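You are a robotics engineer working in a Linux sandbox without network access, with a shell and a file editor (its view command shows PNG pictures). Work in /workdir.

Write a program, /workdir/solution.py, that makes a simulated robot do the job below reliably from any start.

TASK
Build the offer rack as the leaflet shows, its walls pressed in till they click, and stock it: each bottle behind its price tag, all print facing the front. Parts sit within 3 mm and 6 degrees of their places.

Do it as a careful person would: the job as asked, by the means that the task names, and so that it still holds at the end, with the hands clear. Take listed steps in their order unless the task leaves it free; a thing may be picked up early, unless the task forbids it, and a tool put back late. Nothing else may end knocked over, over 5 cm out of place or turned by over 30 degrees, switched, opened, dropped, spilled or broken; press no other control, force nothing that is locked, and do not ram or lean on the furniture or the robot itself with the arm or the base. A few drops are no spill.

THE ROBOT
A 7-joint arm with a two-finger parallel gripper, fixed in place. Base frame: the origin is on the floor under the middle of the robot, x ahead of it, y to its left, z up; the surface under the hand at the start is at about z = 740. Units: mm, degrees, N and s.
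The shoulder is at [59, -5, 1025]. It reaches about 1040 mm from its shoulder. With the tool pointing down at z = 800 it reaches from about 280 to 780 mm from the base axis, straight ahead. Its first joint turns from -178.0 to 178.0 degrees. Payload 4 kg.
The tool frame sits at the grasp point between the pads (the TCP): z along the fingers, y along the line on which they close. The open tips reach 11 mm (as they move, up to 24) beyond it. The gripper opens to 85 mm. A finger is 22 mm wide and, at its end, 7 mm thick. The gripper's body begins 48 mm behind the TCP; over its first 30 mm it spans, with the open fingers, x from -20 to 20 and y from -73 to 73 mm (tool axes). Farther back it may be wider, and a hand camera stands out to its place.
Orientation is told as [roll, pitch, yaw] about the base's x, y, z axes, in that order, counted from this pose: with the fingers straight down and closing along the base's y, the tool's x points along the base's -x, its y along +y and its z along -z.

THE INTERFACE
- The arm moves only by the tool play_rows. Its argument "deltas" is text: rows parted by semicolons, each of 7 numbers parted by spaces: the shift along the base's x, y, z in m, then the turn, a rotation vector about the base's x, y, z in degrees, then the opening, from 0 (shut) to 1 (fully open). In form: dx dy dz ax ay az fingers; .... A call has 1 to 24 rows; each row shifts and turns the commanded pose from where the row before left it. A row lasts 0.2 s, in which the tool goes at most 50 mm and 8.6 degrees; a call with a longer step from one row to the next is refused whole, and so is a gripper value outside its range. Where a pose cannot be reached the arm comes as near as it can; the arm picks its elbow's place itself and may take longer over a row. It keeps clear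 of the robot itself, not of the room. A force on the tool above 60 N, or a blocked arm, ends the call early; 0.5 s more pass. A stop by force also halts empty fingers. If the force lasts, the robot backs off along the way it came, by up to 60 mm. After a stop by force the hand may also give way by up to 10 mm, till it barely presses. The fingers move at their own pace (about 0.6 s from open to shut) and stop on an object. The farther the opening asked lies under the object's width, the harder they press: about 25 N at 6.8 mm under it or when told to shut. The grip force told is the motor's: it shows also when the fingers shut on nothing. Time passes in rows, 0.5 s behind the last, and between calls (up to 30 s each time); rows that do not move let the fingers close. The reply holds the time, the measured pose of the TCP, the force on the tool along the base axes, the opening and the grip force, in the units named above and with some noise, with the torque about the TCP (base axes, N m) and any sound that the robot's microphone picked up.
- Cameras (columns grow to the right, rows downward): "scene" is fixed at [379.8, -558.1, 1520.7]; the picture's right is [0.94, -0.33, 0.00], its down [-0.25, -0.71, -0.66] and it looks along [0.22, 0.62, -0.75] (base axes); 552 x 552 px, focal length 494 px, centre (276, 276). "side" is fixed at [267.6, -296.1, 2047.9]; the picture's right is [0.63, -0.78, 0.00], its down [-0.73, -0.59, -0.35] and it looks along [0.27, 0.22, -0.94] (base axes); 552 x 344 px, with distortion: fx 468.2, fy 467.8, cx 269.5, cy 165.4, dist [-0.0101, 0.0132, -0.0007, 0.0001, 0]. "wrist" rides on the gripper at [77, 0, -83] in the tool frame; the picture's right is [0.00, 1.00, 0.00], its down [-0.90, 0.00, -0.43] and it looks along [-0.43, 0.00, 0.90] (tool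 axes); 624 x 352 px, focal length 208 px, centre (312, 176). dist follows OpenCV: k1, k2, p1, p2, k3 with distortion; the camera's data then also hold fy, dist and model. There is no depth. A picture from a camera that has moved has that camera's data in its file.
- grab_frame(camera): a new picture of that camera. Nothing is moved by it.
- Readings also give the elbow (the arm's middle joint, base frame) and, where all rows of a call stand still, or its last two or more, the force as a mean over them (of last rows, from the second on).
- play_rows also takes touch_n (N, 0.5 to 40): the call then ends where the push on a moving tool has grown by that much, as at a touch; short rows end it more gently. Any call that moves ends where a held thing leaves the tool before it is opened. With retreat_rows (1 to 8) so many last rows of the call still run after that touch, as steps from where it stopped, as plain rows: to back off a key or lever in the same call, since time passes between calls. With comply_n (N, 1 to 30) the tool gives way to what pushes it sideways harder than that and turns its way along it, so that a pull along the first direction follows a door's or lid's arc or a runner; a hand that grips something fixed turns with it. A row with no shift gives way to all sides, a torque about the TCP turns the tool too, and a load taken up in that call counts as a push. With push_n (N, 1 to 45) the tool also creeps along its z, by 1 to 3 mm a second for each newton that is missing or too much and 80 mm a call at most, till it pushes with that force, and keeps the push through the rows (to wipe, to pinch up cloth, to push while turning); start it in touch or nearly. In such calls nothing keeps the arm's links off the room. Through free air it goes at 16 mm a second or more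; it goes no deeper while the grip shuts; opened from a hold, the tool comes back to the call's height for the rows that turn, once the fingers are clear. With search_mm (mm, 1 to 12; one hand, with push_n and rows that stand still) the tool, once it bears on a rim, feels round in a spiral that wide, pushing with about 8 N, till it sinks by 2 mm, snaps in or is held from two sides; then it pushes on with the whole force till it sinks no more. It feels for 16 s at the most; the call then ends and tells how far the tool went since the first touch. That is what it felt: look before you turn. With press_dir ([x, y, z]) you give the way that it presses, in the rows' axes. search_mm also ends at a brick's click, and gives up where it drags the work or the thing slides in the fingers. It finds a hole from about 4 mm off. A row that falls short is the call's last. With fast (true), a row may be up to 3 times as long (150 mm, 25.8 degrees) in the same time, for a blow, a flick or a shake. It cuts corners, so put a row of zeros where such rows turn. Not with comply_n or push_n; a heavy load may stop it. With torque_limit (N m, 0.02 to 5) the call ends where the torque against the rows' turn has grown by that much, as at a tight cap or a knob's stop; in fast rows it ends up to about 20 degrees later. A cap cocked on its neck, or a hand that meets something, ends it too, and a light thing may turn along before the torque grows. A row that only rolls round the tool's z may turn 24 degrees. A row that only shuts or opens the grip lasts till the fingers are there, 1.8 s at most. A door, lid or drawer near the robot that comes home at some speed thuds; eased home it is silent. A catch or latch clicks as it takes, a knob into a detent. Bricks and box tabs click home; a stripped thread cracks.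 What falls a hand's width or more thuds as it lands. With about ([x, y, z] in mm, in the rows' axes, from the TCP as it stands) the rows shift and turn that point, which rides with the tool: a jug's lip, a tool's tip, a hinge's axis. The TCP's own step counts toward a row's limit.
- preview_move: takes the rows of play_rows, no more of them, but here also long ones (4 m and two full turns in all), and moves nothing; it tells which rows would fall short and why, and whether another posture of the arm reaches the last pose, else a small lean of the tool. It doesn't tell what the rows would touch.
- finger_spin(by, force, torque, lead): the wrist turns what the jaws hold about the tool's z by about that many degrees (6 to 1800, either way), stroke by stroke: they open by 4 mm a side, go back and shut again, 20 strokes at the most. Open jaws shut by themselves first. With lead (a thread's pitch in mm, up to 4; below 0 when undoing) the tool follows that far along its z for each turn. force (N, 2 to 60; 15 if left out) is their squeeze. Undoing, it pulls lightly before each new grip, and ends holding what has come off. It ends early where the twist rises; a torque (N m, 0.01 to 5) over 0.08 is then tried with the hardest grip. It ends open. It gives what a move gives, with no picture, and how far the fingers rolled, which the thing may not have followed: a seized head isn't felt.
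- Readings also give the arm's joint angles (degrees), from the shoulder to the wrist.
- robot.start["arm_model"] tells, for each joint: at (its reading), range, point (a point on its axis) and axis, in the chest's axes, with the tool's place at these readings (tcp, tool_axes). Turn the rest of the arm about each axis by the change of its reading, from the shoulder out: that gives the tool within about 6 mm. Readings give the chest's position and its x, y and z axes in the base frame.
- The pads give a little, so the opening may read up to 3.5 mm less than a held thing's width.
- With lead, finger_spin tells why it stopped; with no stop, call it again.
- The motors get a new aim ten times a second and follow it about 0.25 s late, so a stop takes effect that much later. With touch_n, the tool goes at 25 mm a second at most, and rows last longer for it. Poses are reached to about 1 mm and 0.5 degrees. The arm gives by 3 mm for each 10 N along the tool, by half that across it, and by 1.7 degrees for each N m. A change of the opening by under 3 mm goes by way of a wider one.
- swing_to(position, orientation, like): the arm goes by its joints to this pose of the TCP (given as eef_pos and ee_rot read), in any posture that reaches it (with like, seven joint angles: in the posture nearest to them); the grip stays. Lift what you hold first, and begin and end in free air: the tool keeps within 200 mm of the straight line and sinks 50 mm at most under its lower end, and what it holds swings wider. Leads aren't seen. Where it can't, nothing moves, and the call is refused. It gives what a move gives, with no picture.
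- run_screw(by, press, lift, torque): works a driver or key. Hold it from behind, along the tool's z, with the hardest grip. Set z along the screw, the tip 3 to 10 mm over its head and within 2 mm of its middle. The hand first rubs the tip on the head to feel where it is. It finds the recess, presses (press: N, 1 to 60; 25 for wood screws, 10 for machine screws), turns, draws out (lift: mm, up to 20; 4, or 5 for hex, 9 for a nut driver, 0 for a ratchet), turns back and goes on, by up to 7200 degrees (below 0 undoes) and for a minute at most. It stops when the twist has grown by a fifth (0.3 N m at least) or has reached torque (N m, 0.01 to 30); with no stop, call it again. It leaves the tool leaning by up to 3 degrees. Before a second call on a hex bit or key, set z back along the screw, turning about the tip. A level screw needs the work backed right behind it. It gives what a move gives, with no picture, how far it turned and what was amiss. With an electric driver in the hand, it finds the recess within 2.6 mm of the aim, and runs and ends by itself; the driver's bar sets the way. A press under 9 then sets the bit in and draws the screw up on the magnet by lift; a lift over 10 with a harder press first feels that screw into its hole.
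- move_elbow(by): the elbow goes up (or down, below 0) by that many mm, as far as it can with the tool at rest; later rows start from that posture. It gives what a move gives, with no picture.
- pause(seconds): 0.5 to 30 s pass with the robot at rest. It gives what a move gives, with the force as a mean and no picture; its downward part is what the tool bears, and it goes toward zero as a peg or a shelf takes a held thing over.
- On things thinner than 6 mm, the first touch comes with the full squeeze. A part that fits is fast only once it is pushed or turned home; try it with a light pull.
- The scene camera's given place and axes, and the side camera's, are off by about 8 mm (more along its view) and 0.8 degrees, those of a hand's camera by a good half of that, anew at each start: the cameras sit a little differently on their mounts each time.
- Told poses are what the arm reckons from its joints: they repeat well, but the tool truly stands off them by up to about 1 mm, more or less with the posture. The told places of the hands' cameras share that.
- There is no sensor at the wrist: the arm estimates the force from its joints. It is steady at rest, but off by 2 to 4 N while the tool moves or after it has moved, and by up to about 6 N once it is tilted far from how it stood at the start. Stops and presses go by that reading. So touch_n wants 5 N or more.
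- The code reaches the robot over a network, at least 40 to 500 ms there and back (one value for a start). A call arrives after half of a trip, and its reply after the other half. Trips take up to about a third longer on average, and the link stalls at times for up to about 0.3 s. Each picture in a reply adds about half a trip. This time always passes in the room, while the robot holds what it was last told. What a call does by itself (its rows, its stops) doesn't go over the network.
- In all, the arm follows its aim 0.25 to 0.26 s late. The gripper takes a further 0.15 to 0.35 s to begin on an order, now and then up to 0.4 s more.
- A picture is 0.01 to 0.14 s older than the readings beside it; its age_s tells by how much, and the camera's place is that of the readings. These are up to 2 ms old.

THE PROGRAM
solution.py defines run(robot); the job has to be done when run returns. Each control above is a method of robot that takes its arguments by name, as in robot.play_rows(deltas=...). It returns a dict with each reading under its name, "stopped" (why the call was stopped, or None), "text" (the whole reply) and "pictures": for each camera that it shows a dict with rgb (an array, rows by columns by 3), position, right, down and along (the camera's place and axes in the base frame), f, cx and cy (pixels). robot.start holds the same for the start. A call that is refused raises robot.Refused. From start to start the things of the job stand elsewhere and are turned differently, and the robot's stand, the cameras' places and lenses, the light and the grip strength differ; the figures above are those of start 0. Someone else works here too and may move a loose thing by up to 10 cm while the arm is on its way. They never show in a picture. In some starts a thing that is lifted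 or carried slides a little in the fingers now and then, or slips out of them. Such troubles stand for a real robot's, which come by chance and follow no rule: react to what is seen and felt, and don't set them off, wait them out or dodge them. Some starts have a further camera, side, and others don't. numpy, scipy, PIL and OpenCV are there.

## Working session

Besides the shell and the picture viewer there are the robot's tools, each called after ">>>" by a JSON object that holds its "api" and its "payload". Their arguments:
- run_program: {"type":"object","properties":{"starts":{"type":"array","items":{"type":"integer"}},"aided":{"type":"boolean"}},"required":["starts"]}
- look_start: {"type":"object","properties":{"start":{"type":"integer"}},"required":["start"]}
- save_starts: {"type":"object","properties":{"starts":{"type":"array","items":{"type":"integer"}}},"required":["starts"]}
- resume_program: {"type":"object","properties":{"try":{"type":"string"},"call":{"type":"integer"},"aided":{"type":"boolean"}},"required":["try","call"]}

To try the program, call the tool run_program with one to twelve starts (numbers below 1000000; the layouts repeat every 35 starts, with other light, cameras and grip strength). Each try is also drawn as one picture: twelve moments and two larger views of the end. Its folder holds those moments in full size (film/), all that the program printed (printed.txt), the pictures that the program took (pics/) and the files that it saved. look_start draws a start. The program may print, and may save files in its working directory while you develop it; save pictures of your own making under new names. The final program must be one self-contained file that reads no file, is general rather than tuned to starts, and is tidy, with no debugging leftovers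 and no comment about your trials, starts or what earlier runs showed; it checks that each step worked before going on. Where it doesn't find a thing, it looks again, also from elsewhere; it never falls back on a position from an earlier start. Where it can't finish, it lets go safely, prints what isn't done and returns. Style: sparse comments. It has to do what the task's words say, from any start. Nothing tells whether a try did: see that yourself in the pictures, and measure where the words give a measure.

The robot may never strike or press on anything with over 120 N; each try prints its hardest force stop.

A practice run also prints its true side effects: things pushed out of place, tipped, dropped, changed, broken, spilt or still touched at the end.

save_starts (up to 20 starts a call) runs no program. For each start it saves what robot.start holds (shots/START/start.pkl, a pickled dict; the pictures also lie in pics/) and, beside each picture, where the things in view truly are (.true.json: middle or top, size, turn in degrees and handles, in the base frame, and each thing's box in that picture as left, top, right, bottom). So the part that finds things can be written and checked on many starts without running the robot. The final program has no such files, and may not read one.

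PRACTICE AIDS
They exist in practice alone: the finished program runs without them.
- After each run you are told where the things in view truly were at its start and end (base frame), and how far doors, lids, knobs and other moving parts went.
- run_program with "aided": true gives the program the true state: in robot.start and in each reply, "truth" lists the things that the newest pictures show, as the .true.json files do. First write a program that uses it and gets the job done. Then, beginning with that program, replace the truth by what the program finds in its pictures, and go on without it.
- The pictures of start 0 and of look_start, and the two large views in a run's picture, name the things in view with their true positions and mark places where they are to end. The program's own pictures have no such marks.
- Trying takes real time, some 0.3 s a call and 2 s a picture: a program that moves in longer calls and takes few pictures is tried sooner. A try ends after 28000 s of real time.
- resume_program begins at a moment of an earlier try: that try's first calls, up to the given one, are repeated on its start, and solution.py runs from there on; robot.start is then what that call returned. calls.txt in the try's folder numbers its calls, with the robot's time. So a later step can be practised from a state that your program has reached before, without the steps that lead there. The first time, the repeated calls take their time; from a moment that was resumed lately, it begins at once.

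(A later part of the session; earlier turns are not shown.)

```bash
cd /workdir; cat src/f_arm.py src/c_kin.py; cat dev/spy.py dev/stress.py
```

```text
# ---------------------------------------------------------------- arm control

SAG = 14.0


class Mishap(Exception):
    """A step did not go as planned; it may be tried again."""


class Arm:
    def __init__(self, robot):
        self.robot, self.reply = robot, robot.start
        self.aim, self.gap = self.pose, 85.0
        self.part = self.hold = self.width = self.origin = None
        self.clicked = False

    @property
    def pose(self):
        turn = Rotation.from_euler("xyz", self.reply["ee_rot"], degrees=True).as_matrix()
        return Pose(np.array(self.reply["eef_pos"], float), turn @ TOOL_DOWN)

    @property
    def joints(self):
        return np.array(self.reply["joint angles"], float)

    @property
    def opening(self):
        return float(self.reply["finger_gap"])

    def holding(self, width):
        return max(1.2, width - 6) < self.opening < width + 3

    def note(self, reply):
        self.reply, part = reply, self.part
        self.clicked |= any(word in str(reply.get("heard", "")) for word in ("snap", "click"))
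        if reply["stopped"]:
            self.aim = self.pose
        if part:
            part.pose = self.pose @ self.hold.inverse()
            if not self.holding(self.width):
                self.part, part.pose = None, flat(*part.pose.p[:2], part.pose.yaw)
                raise Mishap(f"the {part.shape.name} slipped out of the fingers")

    def rows(self, steps, **options):
        text = ";".join(" ".join(f"{v:.6f}" for v in (*step[:3] / 1000, *step[3:], self.gap / 85)) for step in steps)
        self.note(self.robot.play_rows(deltas=text, **options))
        return self.reply["stopped"]

    def still(self, rows=1, **options):
        return self.rows([np.zeros(6)] * rows, **options)

    def grip(self, gap):
        if abs(gap - self.gap) >= 3:
            self.gap = gap
            self.still()

    def follow(self, way, pace=36, **options):
        """Straight from pose to pose; returns why the arm stopped early, if it did."""
        steps = []
        for a, b in pairwise([self.aim, *way]):
            step = a.step_to(b)
            rows = int(max(np.linalg.norm(step[:3]) / pace, np.linalg.norm(step[3:]) / min(pace, 8))) + 1
            steps += [step / rows] * rows
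        for k in range(0, len(steps), 24):
            self.aim = reduce(Pose.stepped, steps[k:k + 24], self.aim)
            if self.rows(steps[k:k + 24], **options):
                return self.reply["stopped"]
        return None

    def slide(self, goal, pace=36, **options):
        return self.follow([goal], pace, **options)

    def near(self, goal, distance=2.0, angle=1.2):
        return self.pose.near(goal, distance, angle)

    def go(self, goal, pace=36):
        """Straight to the goal through free air."""
        for _ in range(3):
            stopped = self.slide(goal, pace)
            if self.near(goal):
                return
            self.aim = self.pose
            if stopped and np.linalg.norm(self.reply["force"]) > 15:
                break
        if not self.near(goal, 6, 4):
            raise Mishap("the arm fell short of its pose")

    def approach(self, goal, stages, force, away=UP):
        """Feel the way to the goal, making up for the arm's own error at each stage; returns how far off it ends."""
        error = np.zeros(3)
        for distance in stages:
            if distance < (self.pose.p - goal.p) @ away - 2:
                if self.slide(goal.shifted(distance * away - error), 4, touch_n=force):
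                    break
                error = self.pose.p - self.aim.p
                error = np.clip(error - away * (error @ away), -1.5, 1.5)
        return (self.pose.p - goal.p) @ away

    def press(self, force, **options):
        stopped = self.still(5, push_n=force, press_dir=[0, 0, -1], **options)
        self.aim = self.pose
        return stopped or ""

    def resists_pull(self):
        return bool(self.slide(self.aim.raised(6), 2, touch_n=8))

    def withdraw(self, by, away=UP):
        self.slide(self.aim.shifted(by * away), 14)
        self.aim = self.aim if self.near(self.aim) else self.pose

    def jump(self, goal, like):
        reply = self.robot.swing_to(position=goal.p.tolist(), orientation=roll_pitch_yaw(goal.R @ TOOL_DOWN), like=like.tolist())
        self.aim = goal
        self.note(reply)

    def swing(self, qa, qb, goal=None, depth=0):
        """By the joints from qa to qb, in shorter hops where the robot refuses a long one."""
        goal = goal or forward(qb)[0]
        try:
            self.jump(goal, qb)
        except self.robot.Refused:
            if depth == 3:
                self.go(goal)
            else:
                self.swing(qa, (qa + qb) / 2, None, depth + 1)
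                self.swing((qa + qb) / 2, qb, goal, depth + 1)

    def route(self, obstacles):
        """Leaves room for a held part to sag in the fingers."""
        if not self.part:
            return Route(obstacles, min(85.0, self.opening))
        skin = self.part.shape.skin
        return Route(obstacles, self.opening, self.hold.local(np.vstack([skin, skin[skin[:, 2] < 12] - SAG * UP])))

    def travel(self, goal, world, then=None):
        """To any pose by a clear way, in a posture that also suits the pose `then`."""
        cost, qs = posture(goal, then or goal)
        if not np.isfinite(cost):
            cost, qs = posture(goal)
        if not np.isfinite(cost):
            raise Mishap("a pose is out of reach")
        route = self.route(world.obstacles(self.part))
        step = self.aim.step_to(goal)
        if (abs(qs[0] - self.joints).max() < 32 and np.linalg.norm(step[:2]) < 170
                and route.line_clear(self.aim, goal)):
            return self.go(goal)
        way = self.part and route.carry(self.aim, self.joints, goal, qs[0], world.table.shape)
        if way:
            if not self.follow(way) and self.near(goal, 6, 4):
                return None
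            self.aim = self.pose
        way = route.find(self.aim, self.joints, goal, qs[0])
        if way is None:
            raise Mishap("no clear way was found")
        out, path, into = way
        for pose in out[1:]:
            self.go(pose)
        for k in range(1, len(path)):
            self.swing(path[k - 1], path[k], into[0] if k == len(path) - 1 else None)
        for pose in into:
            if not self.near(pose):
                self.go(pose)

# ---------------------------------------------------------------- arm and hand model

SHOULDER = np.array([60.0, 0.0, 1024.7])
UPPER_ARM, FOREARM, HAND = 420.8, 314.4, 309.5
CAMERA = Pose(np.array([77.0, 0, -83]), rot(1, -25.5) @ rot(2, 90))
JOINT_LIMITS = np.array([175, 126, 175, 145, 175, 117, 175.0])
JOINT_COMFORT = np.array([20, 20, 20, 8, 20, 14, 20.0])
SWIVELS = np.array([0, 12, -12, 25, -25, 38, -38, 52, -52, 66, -66.0])


def forward(q):
    """Tool pose and elbow place at the joint angles q."""
    upper = rot(2, q[0]) @ rot(1, q[1])
    fore = upper @ rot(2, -q[2]) @ rot(1, q[3])
    tool = fore @ rot(2, -q[4]) @ rot(1, q[5]) @ rot(2, 180 - q[6])
    elbow = SHOULDER + UPPER_ARM * upper[:, 2]
    return Pose(elbow + FOREARM * fore[:, 2] + HAND * tool[:, 2], tool), elbow


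@lru_cache(maxsize=256)
def postures(pose):
    """Joint angles for each elbow swivel and wrist side, and how awkward they are (inf: out of range)."""
    reach = pose.p - HAND * pose.R[:, 2] - SHOULDER
    span = np.linalg.norm(reach)
    if not 200 < span < UPPER_ARM + FOREARM - 4:
        return np.zeros((2 * len(SWIVELS), 7)), np.full(2 * len(SWIVELS), np.inf)
    line = reach / span
    side = unit(np.cross(UP, line))
    along = (span ** 2 + UPPER_ARM ** 2 - FOREARM ** 2) / (2 * span)
    a = np.radians(SWIVELS)[:, None]
    elbow = along * line + np.sqrt(UPPER_ARM ** 2 - along ** 2) * (np.cos(a) * np.cross(line, side) + np.sin(a) * side)

    def aim(v):
        return np.degrees([np.arctan2(v[:, 1], v[:, 0]), np.arccos(np.clip(unit(v)[:, 2], -1, 1))])

    q1, q2 = aim(elbow)
    frame = rot(2, q1) @ rot(1, q2)
    q3, q4 = aim(np.einsum("nij,ni->nj", frame, reach - elbow))
    frame = frame @ rot(2, q3) @ rot(1, q4)
    q5, q6 = aim(pose.R[:, 2] @ frame)
    frame = frame @ rot(2, q5) @ rot(1, q6)
    q7, _ = aim(pose.R[:, 0] @ frame)
    q = np.r_[np.c_[q1, q2, -q3, q4, -q5, q6, wrap(180 - q7)], np.c_[q1, q2, -q3, q4, wrap(180 - q5), -q6, wrap(-q7)]]
    room, bend = JOINT_LIMITS - abs(q), abs(q[:, 5])
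    cost = (np.tile(SWIVELS, 2) / 45) ** 2 + 4 * (np.maximum(0, 1 - room / JOINT_COMFORT) ** 2).sum(1)
    cost += 4 * np.maximum(0, 1 - bend / 30) ** 2 + 4 * np.maximum(0, 1 - q[:, 3] / 35) ** 2
    cost += (q[:, 4] / 120) ** 4 + 1.5 * (q[:, 5] < 0)
    return q, np.where((room.min(1) > 3) & (bend > 8), cost, np.inf)


def posture(*poses):
    """One elbow place that serves all the poses: (awkwardness, joint angles for each)."""
    qs, costs = map(np.array, zip(*map(postures, poses)))
    cost = costs.max(0)
    cost[abs(np.diff(qs, axis=0)).max((0, 2), initial=0) > 60] = np.inf
    best = cost.argmin()
    return cost[best], qs[:, best]


def tip_reach(gap):
    return 24 - 57.15 * (1 - np.sqrt(1 - ((gap / 2 - 5) / 57.15) ** 2))


def hand_boxes(gap):
    """Boxes (low corner, high corner) in the tool frame; y stands for both sides."""
    tip, g = tip_reach(gap), gap / 2
    return np.array([
        [(-11, g, tip - 38), (11, g + 13, tip)],
        [(-15, g, tip - 52), (15, g + 30, tip - 38)],
        [(-20, 6, -58), (20, min(g + 43, 74), tip - 50)],
        [(-20, 0, -95), (20, 74, -58)],
        [(-20, 0, -105), (20, 43, -48)],
        [(-38, 0, -270), (38, 38, -103)],
        [(-59, 0, -123), (-30, 20, -84)],
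        [(35, 0, -128), (102, 17, -83)],
        [(30, 0, -170), (82, 47, -143)],
        [(-48, 0, -355), (48, 48, -262)],
    ])


def hand_points(gap):
    half = np.vstack([np.array(list(product(*(np.linspace(a, b, int((b - a) / 16) + 2) for a, b in zip(*corners)))))
                      for corners in hand_boxes(gap)])
    return np.vstack([half, half * (1, -1, 1)])


def box_distance(boxes, points):
    outside = np.maximum(np.maximum(boxes[:, :1] - points, points - boxes[:, 1:]), 0)
    return np.sqrt((outside ** 2).sum(2).min(initial=1e6))


def hand_clearance(tool, gap, points, first=0):
    """Least distance from the hand to the points; far ones count as 60 mm."""
    p = tool.local(points)
    p[:, 1] = abs(p[:, 1])
    near = (p[:, 1] < 135) & (abs(p[:, 0] - 20) < 145) & (p[:, 2] < 85)
    return min(60.0, box_distance(hand_boxes(gap)[first:], p[near]))


def hand_bottom(tool, gap, first=0):
    boxes, up = hand_boxes(gap)[first:], tool.R[2]
    lowest = np.minimum(boxes[:, 0] * up, boxes[:, 1] * up)
    lowest[:, 1] = -boxes[:, 1, 1] * abs(up[1])
    return tool.p[2] + lowest.sum(1).min()



import pickle, time, traceback
KIND={'rack plinth':PLINTH,'red header board':HEADER,'blue front fence':FENCE,'grey divider':DIVIDER,'brown price tag':IRON_TAG,'purple price tag':LUTEIN_TAG,'small iron bottle':IRON,'small lutein bottle':LUTEIN,'leaflet':LEAFLET}
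REC=[];LAST={'truth':[]};LOG=open('log.txt','w')
def say(*a): print(*a,file=LOG,flush=True)
def tpose(t):
    p=flat(*t['centre'][:2],t['yaw']+(90 if 'div' in t['name'] else 0),t['centre'][2]-t['size'][2]/2)
    return p@flat(0,-96.5,0,0) if t['name']=='leaflet' else p
def err(th):
    c=[t for t in LAST['truth'] if KIND.get(t['name']) is th.shape]
    t=min(c,key=lambda t:np.linalg.norm(t['centre']-th.middle),default=None)
    if t is None: return f'{th.shape.name} unseen'
    if th.shape is LEAFLET: return f'leaflet {(th.pose.p-tpose(t).p).round().tolist()}'
    tilt=np.degrees(np.arccos(np.clip(th.pose.R[2,2],-1,1)))
    return f"{th.shape.name} at {th.middle.round().astype(int).tolist()} e{(th.middle-t['centre']).round(1).tolist()} yaw {wrap(th.pose.yaw-tpose(t).yaw,th.shape.period):.1f} tilt {tilt:.0f}/{t['tilt']}{' askew' if th.askew else ''}"
class Spy:
    def __init__(s,r): s.r=r;s.start=r.start;s.Refused=r.Refused;REC.append(('start',{k:v for k,v in r.start.items() if k!='pictures'}))
    def __getattr__(s,n):
        def f(**k):
            try: r=getattr(s.r,n)(**k)
            except s.r.Refused as e: say(f'{len(REC)} {n} REFUSED {e}');REC.append((n,str(e)));raise
            keep={a:b for a,b in r.items() if a!='pictures'}
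            if n=='grab_frame':
                LAST['truth']=r.get('truth',[]);pic=dict(r['pictures']['wrist']);pic['rgb']=cv2.imencode('.png',np.asarray(pic['rgb']))[1];keep['pictures']={'wrist':pic}
                say(len(REC),'PIC')
            elif 't' in r:
                who='<'.join(fr.name for fr in traceback.extract_stack()[::-1][1:8] if fr.name not in('slide','still','w','g','rows','jump'))
                say(f"{len(REC)} t{r['t']} {who} { {a:b for a,b in k.items() if a not in('deltas','position','orientation','like','press_dir')} or ''} {r['eef_pos']} {r['ee_rot']} F{r['force']} g{r['finger_gap']}/{r['grasp_force']} q{np.round(r['joint angles']).astype(int).tolist()} {r.get('heard','')} {(r['stopped'] or '').replace('; the commanded pose is now the measured one','').replace('the force on the tool changed by as much as was asked','touch')[:200]}")
            REC.append((n,keep))
            return r
        return f
def hook(cls,name,after):
    orig=getattr(cls,name)
    def w(s,*a,**k):
        try: r=orig(s,*a,**k)
        except Mishap as e: say('# MISHAP in',name,e);raise
        except Exception: say('# ERROR',traceback.format_exc());raise
        after(s,r,*a);return r
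    setattr(cls,name,w)
def off(w,th):
    ds=[(w.plinth.pose@way).inverse()@th.pose for sh,pl in STEPS if sh is th.shape for way in ways(sh,pl)]
    d=min(ds,key=lambda d:np.linalg.norm(d.p)+abs(d.yaw)/100);return f'off {d.p.round(1).tolist()} {d.yaw:.1f}'
def true_offs(T):
    pl=next((tpose(t) for t in T if t['name']=='rack plinth'),None);out=[]
    for sh,place in STEPS if pl else ():
        c=[((pl@place).inverse()@tpose(t),t) for t in T if KIND.get(t['name']) is sh]
        d,t=min(c,key=lambda d:np.linalg.norm(d[0].p),default=(None,None))
        out.append(d and (d.p,wrap(d.yaw,sh.period),t['tilt']))
    return out
def after_accept(s,r,part,n):
    if s.world.over_rack(part.middle):
        k=min(range(11),key=lambda k:np.linalg.norm((s.world.plinth.pose@STEPS[k][1]).p-part.pose.p));t=(true_offs(LAST['truth']) or [None]*11)[k]
        say('# ACCEPT',k,n,bool(r),off(s.world,part),'true',t and (t[0].round(1).tolist(),round(t[1]),t[2]))
hook(Job,'confirm',lambda s,r,v,th:say('# confirm',len(v),err(th)))
hook(Job,'examine',lambda s,r,th,near:say('# examined',len(r),err(th)))
hook(Job,'accept',after_accept)
hook(Job,'take',lambda s,r,th,pick,v:say('# took',th.shape.name,f'lean {pick.hold.lean:.0f} cost {pick.cost:.1f} gap {pick.gap:.0f} foot {pick.by_foot} tipped {pick.entry is not pick.closing}'))
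hook(Job,'drag',lambda s,r,th,m:say('# dragged',th.shape.name,m.stroke.round().tolist(),f'cost {m.cost:.0f} lean {m.pick.entry.lean:.0f}'))
hook(Job,'advance',lambda s,r,*a:None)
hook(Job,'recover',lambda s,r:None)
hook(World,'find_all',lambda s,r,v:say('# found',len(v),'missing',[x.name for x in r],*['\n#   '+err(t) for t in s.things if not t.place]))
hook(World,'turn_by_label',lambda s,r,v,th:r or say('# label unread',len(v)))
SNAP=[]
def snap(kind,job_or_world,views,thing):
    w=getattr(job_or_world,'world',job_or_world);P=lambda p:p and (p.p,p.R)
    SNAP.append(dict(kind=kind,call=len(REC),views=[(v.number,P(v.tool),v.gap) for v in views],thing=w.things.index(thing) if thing in w.things else None,
        held=w.things.index(JOB[0].arm.part) if JOB[0].arm.part in w.things else None,
        things=[(t.shape.name,P(t.pose),P(t.place),t.askew) for t in w.things],table=w.table and w.table.shape.corners[:len(w.table.shape.corners)//2]+0.5*UP,top=w.top,mount=P(w.mount),tint=w.tint,clutter=w.clutter.astype('f4'),room=w.room.astype('f4')))
JOB=[]
def before(cls,name,f):
    orig=getattr(cls,name)
    def w(s,*a,**k): f(s,*a);return orig(s,*a,**k)
    setattr(cls,name,w)
before(Job,'confirm',lambda s,v,th:snap('confirm',s,v,th))
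before(World,'find_all',lambda s,v:snap('survey',s,v,None))
hook(Job,'look',lambda s,r:setattr(r,'number',len(REC)-1))
def run(robot):
    t0=time.time();job=Job(Spy(robot));JOB.append(job)
    try: job.run()
    except Exception as e: print('ERR',repr(e)[:300],[f.name for f in traceback.extract_tb(e.__traceback__)])
    try:
        job.look();o=true_offs(LAST['truth'])
        print('offs',' '.join('?' if t is None else f'{np.linalg.norm(t[0]):.1f}/{t[1]:.0f}' for t in o[5:]),'walls',round(max([np.linalg.norm(t[0]) for t in o[:5] if t],default=-1),1),end=' ')
    except Exception as e: print(repr(e))
    pickle.dump(REC,open('rec2.pkl','wb'));pickle.dump(SNAP,open('snap.pkl','wb'))
    print('real',round(time.time()-t0),'cpu',round(time.process_time()),'pics',sum(n=='grab_frame' for n,_ in REC))


# Practice only: lets held parts fall on purpose, to exercise the recovery.
DROP={'left':4,'at':None};RNG=np.random.default_rng()
def arm_drop(s,r,th,pick,v):
    DROP['at']=None
    if DROP['left'] and RNG.random()<(0.45 if isinstance(th.shape,Bottle) else 0.15 if pick.by_foot else 0.3): DROP['at']=int(RNG.choice([0,0,1,2,2]))
hook(Job,'take',arm_drop)
plain=Spy.__getattr__
def dropping(s,n):
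    f=plain(s,n)
    def g(**k):
        arm=JOB[0].arm if JOB else None
        if n in('play_rows','swing_to') and arm and arm.part and DROP['at'] is not None and 'touch_n' not in k and 'push_n' not in k:
            DROP['at']-=1
            if DROP['at']<0:
                DROP['at']=None;DROP['left']-=1
                if n=='swing_to':
                    d=(np.array(k['position'])-arm.pose.p)*(1,1,0)*RNG.uniform(.2,.9);m=int(np.linalg.norm(d)/22)+1
                    rows=[[*(d/m/1000),0,0,0,0] for _ in range(min(m,18))]
                else: rows=[[float(v) for v in r.split()] for r in k['deltas'].split(';')]
                j=len(rows)-2 if n=='swing_to' else int(RNG.integers(len(rows)));j=max(j,0)
                rows+=[[0]*7 for _ in range(max(0,j+6-len(rows)))]
                for r in rows[j:j+3]: r[6]=(arm.width+4)/85
                say('# DROP',arm.part.shape.name,n,'row',j,'of',len(rows),'hold lean',round(arm.hold.lean),'from',arm.part.pose.p.round().tolist())
                reply=plain(s,'play_rows')(deltas=';'.join(' '.join(f'{v:.6f}' for v in r) for r in rows[:24]))
                reply['stopped']=reply['stopped'] or 'dropped'
                return reply
        return f(**k)
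    return g
Spy.__getattr__=dropping
```

```bash
cd /workdir; cat src/d1_view.py src/d2_fit.py; cat dev/vc.py
```

```text
# ---------------------------------------------------------------- pictures

# Each paint's shades: share, then mean and spread of log red/green, blue/green and brightness against wood.
PALETTE = (
    (WOOD, 1.0, (0.00, 0.00, 0.00), (0.03, 0.035, 0.12)),
    (WOOD, 0.1, (0.01, -0.01, -0.35), (0.035, 0.045, 0.22)),
    (FLOOR, 1.0, (0.29, -0.37, -1.20), (0.07, 0.13, 0.28)),
    (WHITE, 0.7, (-0.19, 0.25, 0.42), (0.035, 0.045, 0.22)),
    (WHITE, 0.1, (-0.19, 0.24, -0.13), (0.04, 0.05, 0.31)),
    (WHITE, 0.2, (-0.13, 0.17, -0.03), (0.04, 0.04, 0.23)),
    (RED, 0.5, (0.33, 0.13, -0.36), (0.17, 0.07, 0.24)),
    (RED, 0.3, (0.33, -0.04, -0.92), (0.10, 0.11, 0.24)),
    (RED, 0.3, (0.85, 0.06, -0.85), (0.22, 0.13, 0.32)),
    (RED, 0.2, (0.06, 0.235, -1.00), (0.07, 0.035, 0.28)),
    (BLUE, 0.8, (-0.39, 0.33, -0.01), (0.05, 0.05, 0.28)),
    (BLUE, 0.2, (-0.30, 0.26, -0.18), (0.05, 0.05, 0.28)),
    (DARK, 0.8, (-0.19, 0.28, -0.74), (0.04, 0.05, 0.25)),
    (DARK, 0.3, (-0.10, 0.16, -0.90), (0.04, 0.06, 0.32)),
    (DARK, 0.2, (-0.16, 0.22, -1.60), (0.07, 0.08, 0.35)),
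    (PURPLE, 0.5, (0.12, 0.60, -0.79), (0.06, 0.16, 0.24)),
    (PURPLE, 0.3, (-0.02, 0.52, -0.24), (0.06, 0.14, 0.30)),
    (PURPLE, 0.3, (0.10, 0.91, -0.16), (0.06, 0.12, 0.16)),
    (PURPLE, 0.1, (-0.14, 0.54, -0.90), (0.05, 0.08, 0.25)),
    (YELLOW, 0.3, (-0.08, -0.47, -0.24), (0.05, 0.23, 0.24)),
    (YELLOW, 0.8, (0.00, -0.95, -0.70), (0.06, 0.33, 0.24)),
)
# Further shades for level faces that are seen from straight above, and how narrow their glare is.
GLARING = (((WOOD, 2.0, (-0.05, 0.08, 0.06), (0.04, 0.05, 0.15)), 1.0),
           ((DARK, 2.0, (-0.13, 0.17, -0.12), (0.04, 0.05, 0.17)), 0.3))


def log_colour(rgb):
    red, green, blue = np.log(cv2.GaussianBlur(rgb.astype(np.float32), (0, 0), 0.7) + 10).transpose(2, 0, 1)
    return np.dstack([red - green, blue - green, (red + green + blue) / 3])


def wood_colour(colour, usable, tint):
    """The colour that the table's wood has, or would have, at each pixel."""
    small = colour[::8, ::8]
    lit = usable * np.clip((small[..., 2] - 3.7) / 0.5, 0, 1)
    around = wood = usual = np.r_[tint, 4.8]
    for _ in range(4):
        weight = lit * np.exp(-(((small - around)[..., :2] / (0.04, 0.05)) ** 2).sum(2) / 2)
        wood = (np.tensordot(weight, small, 2) + 20 * usual) / (weight.sum() + 20)
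        near = cv2.GaussianBlur(np.dstack([small * weight[..., None], weight]), (0, 0), 4)
        around = (near[..., :3] + 0.03 * wood) / (near[..., 3:] + 0.03)
    return cv2.resize(around.astype(np.float32), colour.shape[1::-1])


def paint_odds(colour, glare):
    """How likely each pixel is to show each paint."""
    odds = np.zeros((OTHER + 1, *glare.shape), np.float32)
    odds[OTHER] = 0.3
    channels = np.ascontiguousarray(colour.transpose(2, 0, 1))
    for (paint, share, mean, spread), narrow in (*product(PALETTE, [0]), *GLARING):
        off = sum(((channel - m) / s) ** 2 for channel, m, s in zip(channels, mean, spread))
        density = np.exp(-np.minimum(off, 60) / 2) * np.float32(share / np.prod(spread))
        odds[paint] += density * glare ** narrow if narrow else density
    return odds / odds.sum(0)


class View:
    """One picture of the wrist camera."""

    def __init__(self, picture, tool, gap, tint, mount):
        self.rgb, self.tool, self.gap = np.asarray(picture["rgb"])[..., :3], tool, gap
        u, _, vt = np.linalg.svd(np.array([picture["right"], picture["down"], picture["along"]]).T)
        self.told = Pose(np.array(picture["position"], float), u @ vt)
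        self.focal, self.centre = picture["f"], np.array([picture["cx"], picture["cy"]]) - 0.5
        self.size = np.array(self.rgb.shape[1::-1])
        grid = np.mgrid[0.5:self.size[1]:2, 0.5:self.size[0]:2][::-1].transpose(1, 2, 0)
        self.rays = np.dstack([(grid - self.centre) / self.focal, np.ones(grid.shape[:2])])
        self.remount(mount)
        colour, rays = log_colour(self.rgb), unit(self.rays @ self.told.R.T)
        glare = np.exp(-(rays[..., :2] ** 2).sum(2) / 0.04)
        usable = (self.open[::2, ::2] * (rays[..., 2] < -0.2) * (1 - glare) ** 2)[::4, ::4]
        if tint is None:
            ground = (self.told.p + rays * (TABLE - self.told.p[2]) / np.minimum(rays[..., 2:], -0.1))[::4, ::4]
            middle = np.hypot(*(ground[..., :2] - (520, 120)).transpose(2, 0, 1)) < 230
            tint = np.median(colour[::8, ::8][middle & (usable > 0.5)], 0)[:2]
        self.tint = tint
        self.odds = paint_odds(colour - wood_colour(colour, usable, tint), cv2.resize(glare, self.size))
        self.channels = self.rgb.astype(np.float32)

    def remount(self, mount):
        """Take this as the camera's true pose against its told one (None: not yet known)."""
        self.camera = self.told @ (mount or HERE)
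        self.layers = {}
        slack = 1.0 if mount else 4.0
        hand = np.zeros(self.rgb.shape[:2], np.uint8)
        for (low, high), side in product(hand_boxes(self.gap)[:4], (1, -1)):
            corners = np.array(list(product(*zip(low - slack, high + slack)))) * (1, side, 1)
            pixels, _ = self.project(self.tool.apply(corners))
            cv2.fillConvexPoly(hand, cv2.convexHull(pixels.round().astype(np.int32)), 1)
        self.open = np.pad(hand[1:-1, 1:-1] == 0, 1)

    def project(self, points, camera=None):
        seen = (camera or self.camera).local(points)
        return seen[..., :2] / np.maximum(seen[..., 2:], 5) * self.focal + self.centre, seen[..., 2]

    def index(self, pixels, depth):
        """Row and column of each pixel, and whether it is in the picture and clear of the hand."""
        column, row = (np.clip(pixels[..., k] + 0.5, 0, self.size[k] - 1).astype(int) for k in (0, 1))
        return row, column, self.open[row, column] & (depth > 20)

    def sample(self, image, pixels):
        where = pixels.reshape(len(pixels), -1, 2).astype(np.float32)
        values = cv2.remap(image, where, None, cv2.INTER_LINEAR, borderMode=cv2.BORDER_REPLICATE)
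        return values.reshape(pixels.shape[:-1] + image.shape[2:])

    def layer(self, shape, pose):
        """The window that a thing covers, with its depth and paint there, at half size."""
        if (shape, pose) not in self.layers:
            pixels, ahead = self.project(pose.apply(shape.corners))
            low, high = (np.clip(corner / 2, 0, self.size // 2).astype(int) for corner in (pixels.min(0), pixels.max(0) + 2))
            window = slice(low[1], high[1] * (ahead.max() > 0)), slice(low[0], high[0])
            eye = pose.inverse() @ self.camera
            rays = self.rays[window].reshape(-1, 3) @ eye.R.T
            depth = np.min([solid.hit(eye.p, rays) for solid in shape.solids], 0)
            paint = shape.paint(eye.p + np.minimum(depth, 1e4)[:, None] * rays)
            size = self.rays[window].shape[:2]
            self.layers[shape, pose] = window, depth.reshape(size), paint.reshape(size)
        return self.layers[shape, pose]

    def render(self, things):
        """Depth, paint and index of the nearest thing at each pixel, at half size."""
        depth = np.full(self.rays.shape[:2], np.inf, np.float32)
        paint, owner = np.full((2, *depth.shape), -1, np.int8)
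        for k, thing in enumerate(things):
            window, own_depth, own_paint = self.layer(thing.shape, thing.pose)
            nearer = own_depth < depth[window]
            depth[window][nearer], paint[window][nearer], owner[window][nearer] = own_depth[nearer], own_paint[nearer], k
        return depth, paint, owner


# ---------------------------------------------------------------- fitting shapes to pictures

SHIFT_AND_TURN = np.array([1, 1, 1, 1.5, 1.5, 1.5])
RANDOM = np.random.default_rng(0)


class Backdrop:
    """A view together with what the known things already account for in it."""

    def __init__(self, view, known):
        self.view = view
        self.depth, self.paint, _ = view.render(known)

    @cached_property
    def sight(self):
        """How deep the view is clear at each pixel."""
        return (cv2.resize(self.depth, self.view.size, interpolation=cv2.INTER_NEAREST) * np.where(self.view.open, 1, -1)).ravel() + 3

    @cached_property
    def known(self):
        """For each paint, the pixels at and around known things of that paint."""
        wide = [cv2.dilate(np.uint8(self.paint == paint), np.ones((3, 3))) for paint in range(OTHER + 1)]
        return np.repeat(np.repeat(np.array(wide, bool), 2, 1), 2, 2)

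    @cached_property
    def gain(self):
        """What each pixel says for a new thing of each paint."""
        return np.minimum(self.view.odds - 0.35 * self.telling, np.float32(1) - self.known * np.float32(0.95)).ravel()

    @cached_property
    def telling(self):
        """For each paint, how far each pixel can speak against it: shade between things and glare on grey do not."""
        odds, behind = self.view.odds, np.repeat(np.repeat(self.paint, 2, 0), 2, 1)
        telling = np.repeat(1 - odds[DARK:DARK + 1] * (behind > WOOD), len(odds), 0)
        telling[WHITE], telling[DARK] = 1 - odds[DARK], 1 - odds[WHITE] * (behind == WOOD)
        return telling

    def weigh(self, patches, p, R):
        """For each pose and patch: the area in sight, as large as it looks, and the pixel's number."""
        view, (points, areas, _) = self.view, patches
        lens = np.r_[np.c_[view.focal * np.eye(2), view.centre + 0.5], [UP]] @ view.camera.R.T
        to_picture = np.concatenate([lens @ R, ((p - view.camera.p) @ lens.T)[..., None]], 2).astype(np.float32)
        column, row, depth = to_picture.transpose(1, 0, 2) @ np.c_[points, np.ones(len(points))].T.astype(np.float32)
        eye = np.einsum("pi,pij->pj", view.camera.p - p, R)
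        distance = np.linalg.norm(eye - points.mean(0), axis=1)[:, None]
        eye = np.c_[eye, -np.ones(len(p))] / distance * (distance.mean() / distance) ** 2
        facing = eye.astype(np.float32) @ np.c_[areas, dot(areas, points)].T.astype(np.float32)
        depth = np.maximum(depth, 0.1)
        column, row = (np.clip(a / depth, 0, size - 1).astype(np.int32) for a, size in zip((column, row), view.size.tolist()))
        pixel = row * int(view.size[0]) + column
        return np.maximum(facing, 0) * (self.sight.take(pixel) > depth), pixel

    def score(self, patches, p, R):
        """The area that shows the right paint, less that which shows another."""
        area, pixel = self.weigh(patches, p, R)
        return np.einsum("ps,ps->p", area, self.gain.take(pixel + (patches[2] * len(self.sight)).astype(np.int32)))

    def tally(self, thing):
        """The thing's area in sight against another paint, and how much of that shows its own, and bare wood."""
        patches, view = thing.shape.patches, self.view
        area, pixel = (a[0] for a in self.weigh(patches, thing.pose.p[None], thing.pose.R[None]))
        row, column = np.divmod(pixel, view.size[0])
        own = patches[2], row, column
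        return np.array([self.telling[own], view.odds[own], view.odds[WOOD, row, column]]) @ (area * ~self.known[own])


def search(patches, backdrops, poses, freedom, spreads, middle, axes=np.eye(3)):
    """Improve on the best of the poses by ever smaller random steps about their point `middle`."""
    p, R = poses.p.reshape(-1, 3), poses.R.reshape(-1, 3, 3)
    for k, spread in enumerate((*spreads, 0)):
        share = 70 if len(p) > 400 else 200 if spread else len(patches[0])
        few = [part[:share] for part in patches]
        scores = sum(backdrop.score(few, p, R) for backdrop in backdrops) * len(patches[0]) / len(few[0])
        order = np.argsort(-scores)
        if not spread:
            return scores[order[0]], Pose(p[order[0]], R[order[0]])
        kept = order[:max(3, 16 >> k)]
        pick = np.resize(kept, 200 if freedom.all() else 110)
        steps = RANDOM.normal(size=(len(pick), 6)) * spread * freedom * SHIFT_AND_TURN @ np.kron(np.eye(2), axes.T)
        steps[:len(kept)] = 0
        turned = Rotation.from_rotvec(steps[:, 3:], degrees=True).as_matrix() @ R[pick]
        p, R = p[pick] + steps[:, :3] + (R[pick] - turned) @ middle, turned


class Outline:
    """The edges of a thing that a view can show, with their pixels and outward normals."""

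    def __init__(self, backdrop, thing):
        view, shape, pose = backdrop.view, thing.shape, thing.pose
        points, along, a, b = shape.edges
        eye = pose.inverse() @ view.camera
        to_eye = unit(eye.p - points)
        face_a, face_b = dot(a, to_eye), dot(b, to_eye)
        rim = face_a * face_b < 0
        crease = (np.minimum(face_a, face_b) > 0.12) & (abs(dot(a, b) - 0.85) > 0.149) & shape.creases_show
        pixels, depth = view.project(pose.apply(points))
        tangent = view.project(pose.apply(points + along))[0] - pixels
        normal = unit(tangent)[:, ::-1] * (1, -1)
        outward = view.project(pose.apply(points + unit(a + b)))[0] - pixels
        normal *= np.where(dot(normal, outward) < 0, -1, 1)[:, None]
        keep = (rim | crease) & (abs(dot(along, to_eye)) < 0.96)
        for offset in (-3, 3):
            row, column, clear = view.index(pixels + offset * normal, depth)
            keep &= clear & (backdrop.depth[row // 2, column // 2] > depth - 5)
        paint = shape.paint(points - 0.3 * np.where((face_a > face_b)[:, None], b, a))
        keep &= ~rim | (backdrop.paint[row // 2, column // 2] != paint)
        k = np.flatnonzero(keep)
        rays = np.c_[(pixels[k] + 1.5 * normal[k] * rim[k, None] - view.centre) / view.focal, np.ones(len(k))] @ eye.R.T
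        own = np.min([solid.hit(eye.p, rays) for solid in shape.solids], 0)
        k = k[np.where(rim[k], np.isinf(own), own > depth[k] - 2)]
        self.view, self.points, self.rim, self.paint = view, pose.apply(points[k]), rim[k], paint[k]
        self.pixels, self.depth, self.normal = pixels[k], depth[k], normal[k]
        self.backdrop, self.behind = backdrop, backdrop.paint[row[k] // 2, column[k] // 2]
        self.length = np.minimum(np.linalg.norm(tangent[k], axis=1) * shape.edge_step / 3, 1)

    def leak(self):
        """Just outside the outline: how far each pixel is from what should lie behind the thing."""
        row, column, _ = self.view.index(self.pixels + 3 * self.normal, self.depth)
        odds, k = self.view.odds[:, row, column], np.arange(len(row))
        expected = self.backdrop.known[:, row, column]
        expected[WOOD] = True
        expected[DARK] |= (self.behind > WOOD) & (self.paint != DARK)
        return np.where(self.behind < 0, odds[self.paint, k], 1 - (odds * expected).sum(0))[self.rim]

    def own_paint(self, offsets):
        where = self.pixels[:, None] + offsets[:, None] * self.normal[:, None]
        row, column, _ = self.view.index(where, self.depth[:, None])
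        return self.view.odds[self.paint[:, None], row, column]

    def match(self, reach):
        """How far outward each edge lies in the picture, and how sure that is."""
        offsets = np.arange(-reach - 2, reach + 2.1, 0.5)
        line = self.pixels[:, None] + offsets[:, None] * self.normal[:, None]
        aside = self.normal[:, None, ::-1] * (1, -1)
        profile = sum(self.view.sample(self.view.channels, line + k * aside) for k in (-1, 0, 1)) / 3
        slope = np.linalg.norm(gaussian_filter1d(profile, 1.3, axis=1, order=1), axis=2)
        strength = slope / (slope + 0.05 * profile.mean((1, 2))[:, None] + 1)
        drop = np.clip(self.own_paint(offsets - 1.5) - self.own_paint(offsets + 2), 0, 1)
        strength *= np.where(self.rim[:, None], 0.15 + 0.85 * drop, 0.8 * (reach < 3.5))
        peak = (slope > np.roll(slope, 1, 1)) & (slope >= np.roll(slope, -1, 1)) & (abs(offsets) <= reach)
        strength *= peak
        k, best = np.arange(len(slope)), np.argmax(strength * np.exp(-(offsets / reach) ** 2 * 0.7), 1).clip(1, len(offsets) - 2)
        before, at, after = (slope[k, best + i] for i in (-1, 0, 1))
        return offsets[best] + np.clip(0.25 * (before - after) / (before - 2 * at + after - 1e-6), -0.3, 0.3), strength[k, best] ** 2 * self.length

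    def leverage(self, pivot):
        """Pixels outward for each mm of shift and each degree of turn about the pivot."""
        view = self.view
        inward = -dot(self.normal, self.pixels - view.centre)
        shift = np.c_[self.normal * view.focal, inward] / self.depth[:, None] @ view.camera.R.T
        return np.c_[shift, np.radians(np.cross(self.points - pivot, shift))]


def solve(jacobian, offsets, weights, spread, scale, so_far=0):
    """A robust least-squares step; the whole way from the start is weighed by its spread."""
    jacobian, drawn = jacobian * spread, so_far / np.where(spread > 0, spread, 1)
    step = np.zeros(len(spread))
    for width in (2 * scale, scale, scale):
        trust = weights / (1 + ((offsets - jacobian @ step) / width) ** 2) / max(scale, 0.7) ** 2
        normal = jacobian.T @ (jacobian * trust[:, None]) + np.eye(len(spread))
        step = np.linalg.solve(normal, jacobian.T @ (trust * offsets) - drawn)
    return step * spread


def about(pivot, step):
    """The motion of a step that turns about the pivot."""
    return Pose(pivot, np.eye(3)).stepped(step) @ Pose(-pivot, np.eye(3))


def refine(views, group, others, spread, reaches=(4, 2.5, 2), axes=np.eye(3), pivot=None):
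    """Move the things of a group as one till their edges meet those in the views."""
    pivot = group[0].middle if pivot is None else pivot
    frame, so_far = np.kron(np.eye(2), axes), np.zeros(6)
    for reach in reaches:
        outlines = [Outline(Backdrop(view, [other for other in (*others, *group) if other is not thing]), thing)
                    for view, thing in product(views, group)]
        outlines = [outline for outline in outlines if len(outline.points)]
        if not outlines:
            break
        offsets, weights = np.hstack([outline.match(reach) for outline in outlines])
        jacobian = np.vstack([outline.leverage(pivot) for outline in outlines]) @ frame
        step = solve(jacobian, offsets, weights, spread, reach / 4, so_far)
        so_far += step
        for thing in group:
            thing.pose = about(pivot, frame @ step) @ thing.pose
    return so_far


def quality(backdrops, thing):
    """Near 1 where the thing's paint fills its outline and ends there, in more than one view."""
    area, right, _ = sum(backdrop.tally(thing) for backdrop in backdrops)
    leak = np.concatenate([Outline(backdrop, thing).leak() for backdrop in backdrops])
    return right / (area + 0.03 * thing.shape.area) - 0.8 * (leak.sum() + 2) / (len(leak) + 4)


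def pocket_contrast(backdrops, plinth):
    """How closely the plinth's darker patches agree with its pockets."""
    top = sheet((-71, -81, PLINTH_TOP), (142, 0, 0), (0, 162, 0), 2.5)
    pocket = np.any([(abs(top[:, :2] - (x, y)) < (w / 2, d / 2)).all(1) for x, y, w, d in PLINTH.pockets], 0)
    total = 0
    for backdrop in backdrops:
        view = backdrop.view
        pixels, depth = view.project(plinth.pose.apply(top))
        row, column, clear = view.index(pixels, depth)
        clear &= view.odds[[WHITE, DARK]][:, row, column].sum(0) > 0.5
        if min(clear[pocket].mean(), clear[~pocket].mean()) > 0.3:
            total -= clear.mean() * np.corrcoef(view.channels[row, column, 1][clear], pocket[clear])[0, 1]
    return total


def read_label(backdrops, bottle, favour):
    """By what angle the bottle's label is turned from its pose, and how well it fits then. Small turns get the favour."""
    angles, heights = np.arange(-179, 180, 2.0), np.arange(17.5, 54, 1.5)[:, None]
    outward = rot(2, angles - 90)[:, :, 0]
    points = bottle.pose.apply(Bottle.radius * outward + heights[..., None] * UP)
    model = sum(light * np.clip((b - a) / 4 + 0.5 - abs(angles - (a + b) / 2) / 2, 0, 1) * (low <= heights) * (heights <= high)
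                for a, b, low, high, light in bottle.shape.blocks)
    model = gaussian_filter1d(model, 1.2, axis=1, mode="wrap")
    turned = np.array([np.roll(model, k, 1).ravel() for k in range(-90, 90)])
    agree, model_spread, seen_spread = np.zeros(180), np.full(180, 0.5), 0.05
    for backdrop in backdrops:
        view = backdrop.view
        pixels, depth = view.project(points)
        row, column, clear = view.index(pixels, depth)
        nearest = cv2.erode(backdrop.depth, np.ones((3, 3)))[row // 2, column // 2]
        facing = dot(outward @ bottle.pose.R.T, unit(view.camera.p - points))
        weight = (clear * (nearest > depth - 3) * np.maximum(facing - 0.15, 0) * np.minimum(200 / depth, 1.3) ** 2).ravel()
        if weight.sum() > 10:
            red, green, blue = view.sample(view.channels, pixels).reshape(-1, 3).T + 5
            pale = np.minimum(green / np.maximum(red, blue), 1)
            pale -= pale @ weight / weight.sum()
            agree += turned @ (weight * pale)
            model_spread += turned ** 2 @ weight - (turned @ weight) ** 2 / weight.sum()
            seen_spread += pale ** 2 @ weight
    fit = agree / np.sqrt(model_spread * seen_spread)
    k = (fit + favour * (abs(np.arange(-180, 180, 2)) < 22)).argmax()
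    before, at, after = fit.take([k - 1, k, k + 1], mode="wrap")
    return 2 * (k - 90) + np.clip((before - after) / (before - 2 * at + after - 1e-9), -1, 1), at
"""Loads the present sources and the snapshots of a dev run."""
import sys,os,time,functools; sys.path.insert(0,'/workdir')
from lib_dev import *
for n in('a_geometry','b_shapes','c_kin','d1_view','d2_fit','d3_world','e_plan','f_arm','g_job'):
    f=f'/workdir/src/{n}.py';exec(compile(open(f).read(),f,'exec'))
np.set_printoptions(suppress=True,linewidth=170,precision=2)
KIND={'rack plinth':PLINTH,'red header board':HEADER,'blue front fence':FENCE,'grey divider':DIVIDER,'brown price tag':IRON_TAG,'purple price tag':LUTEIN_TAG,'small iron bottle':IRON,'small lutein bottle':LUTEIN,'leaflet':LEAFLET}
NAMED={s.name:s for s in KIND.values()}
def tpose(t):
    p=flat(*t['centre'][:2],t['yaw']+(90 if 'div' in t['name'] else 0),t['centre'][2]-t['size'][2]/2)
    return p@flat(0,-96.5,0,0) if t['name']=='leaflet' else p
@functools.lru_cache(2)
def load(run): return [pickle.load(open(f'/workdir/runs/{run}/{n}.pkl','rb')) for n in('rec2','snap')]
def scene(run,s):
    REC=load(run)[0];P=lambda p:p and Pose(*p);w=World()
    w.things=[Thing(NAMED[n],P(p),P(pl),a) for n,p,pl,a in s['things']]
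    w.plinth=next((t for t in w.things if t.shape is PLINTH),None)
    if s['table'] is not None: w.table=Thing(Table(s['table']),HERE)
    w.top,w.mount,w.tint,w.clutter,w.room=s['top'],P(s['mount']),s['tint'],s['clutter'],s['room']
    views=[]
    for k,tool,gap in s['views']:
        r=REC[k][1];pic=r['pictures']['wrist'];v=w.view(dict(pic,rgb=cv2.imdecode(pic['rgb'],1)),P(tool),gap);v.truth=r.get('truth',[]);views.append(v)
    pick=lambda k:None if k is None else w.things[k]
    return w,views,pick(s['thing']),pick(s['held'])
def at(run,call): return scene(run,next(s for s in load(run)[1] if s['call']>=call))
def true_of(views,th):
    c=[t for v in views[::-1] for t in v.truth if KIND.get(t['name']) is th.shape]
    return min(c,key=lambda t:np.linalg.norm(t['centre']-th.middle),default=None)
def err(views,th):
    t=true_of(views,th)
    if t is None: return 'unseen'
    tilt=np.degrees(np.arccos(np.clip(th.pose.R[2,2],-1,1)))
    return f"{th.shape.name[:9]} e{(th.middle-t['centre']).round(1).tolist()} yaw {wrap(th.pose.yaw-tpose(t).yaw,th.shape.period):.1f} tilt {tilt:.0f}/{t['tilt']}{' askew' if th.askew else ''}"
COL=np.array([(200,160,110),(70,35,10),(255,255,255),(230,20,20),(80,200,255),(70,70,80),(150,50,230),(255,230,0),(0,200,0),(0,0,0)],'u1')
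def overlay(V,things,extra=None):
    d,p,o=V.render(things);im=(255*(V.rgb/255)**.7).astype('u1');o2=np.kron(o,np.ones((2,2),'i1'))
    im[cv2.morphologyEx((o2+1).astype('u1'),cv2.MORPH_GRADIENT,np.ones((2,2)))>0]=(0,255,0)
    if extra is not None:
        u,z=V.project(extra);r,c,ok=V.index(u,z);im[r[ok],c[ok]]=(255,0,255)
    return im
def paints(V): return COL[V.odds.argmax(0)]
def show(ims,cols=2,scale=1.0):
    if os.path.exists('/tmp/a.png'): os.remove('/tmp/a.png')
    montage(ims,'/tmp/a.png',cols,scale)
```

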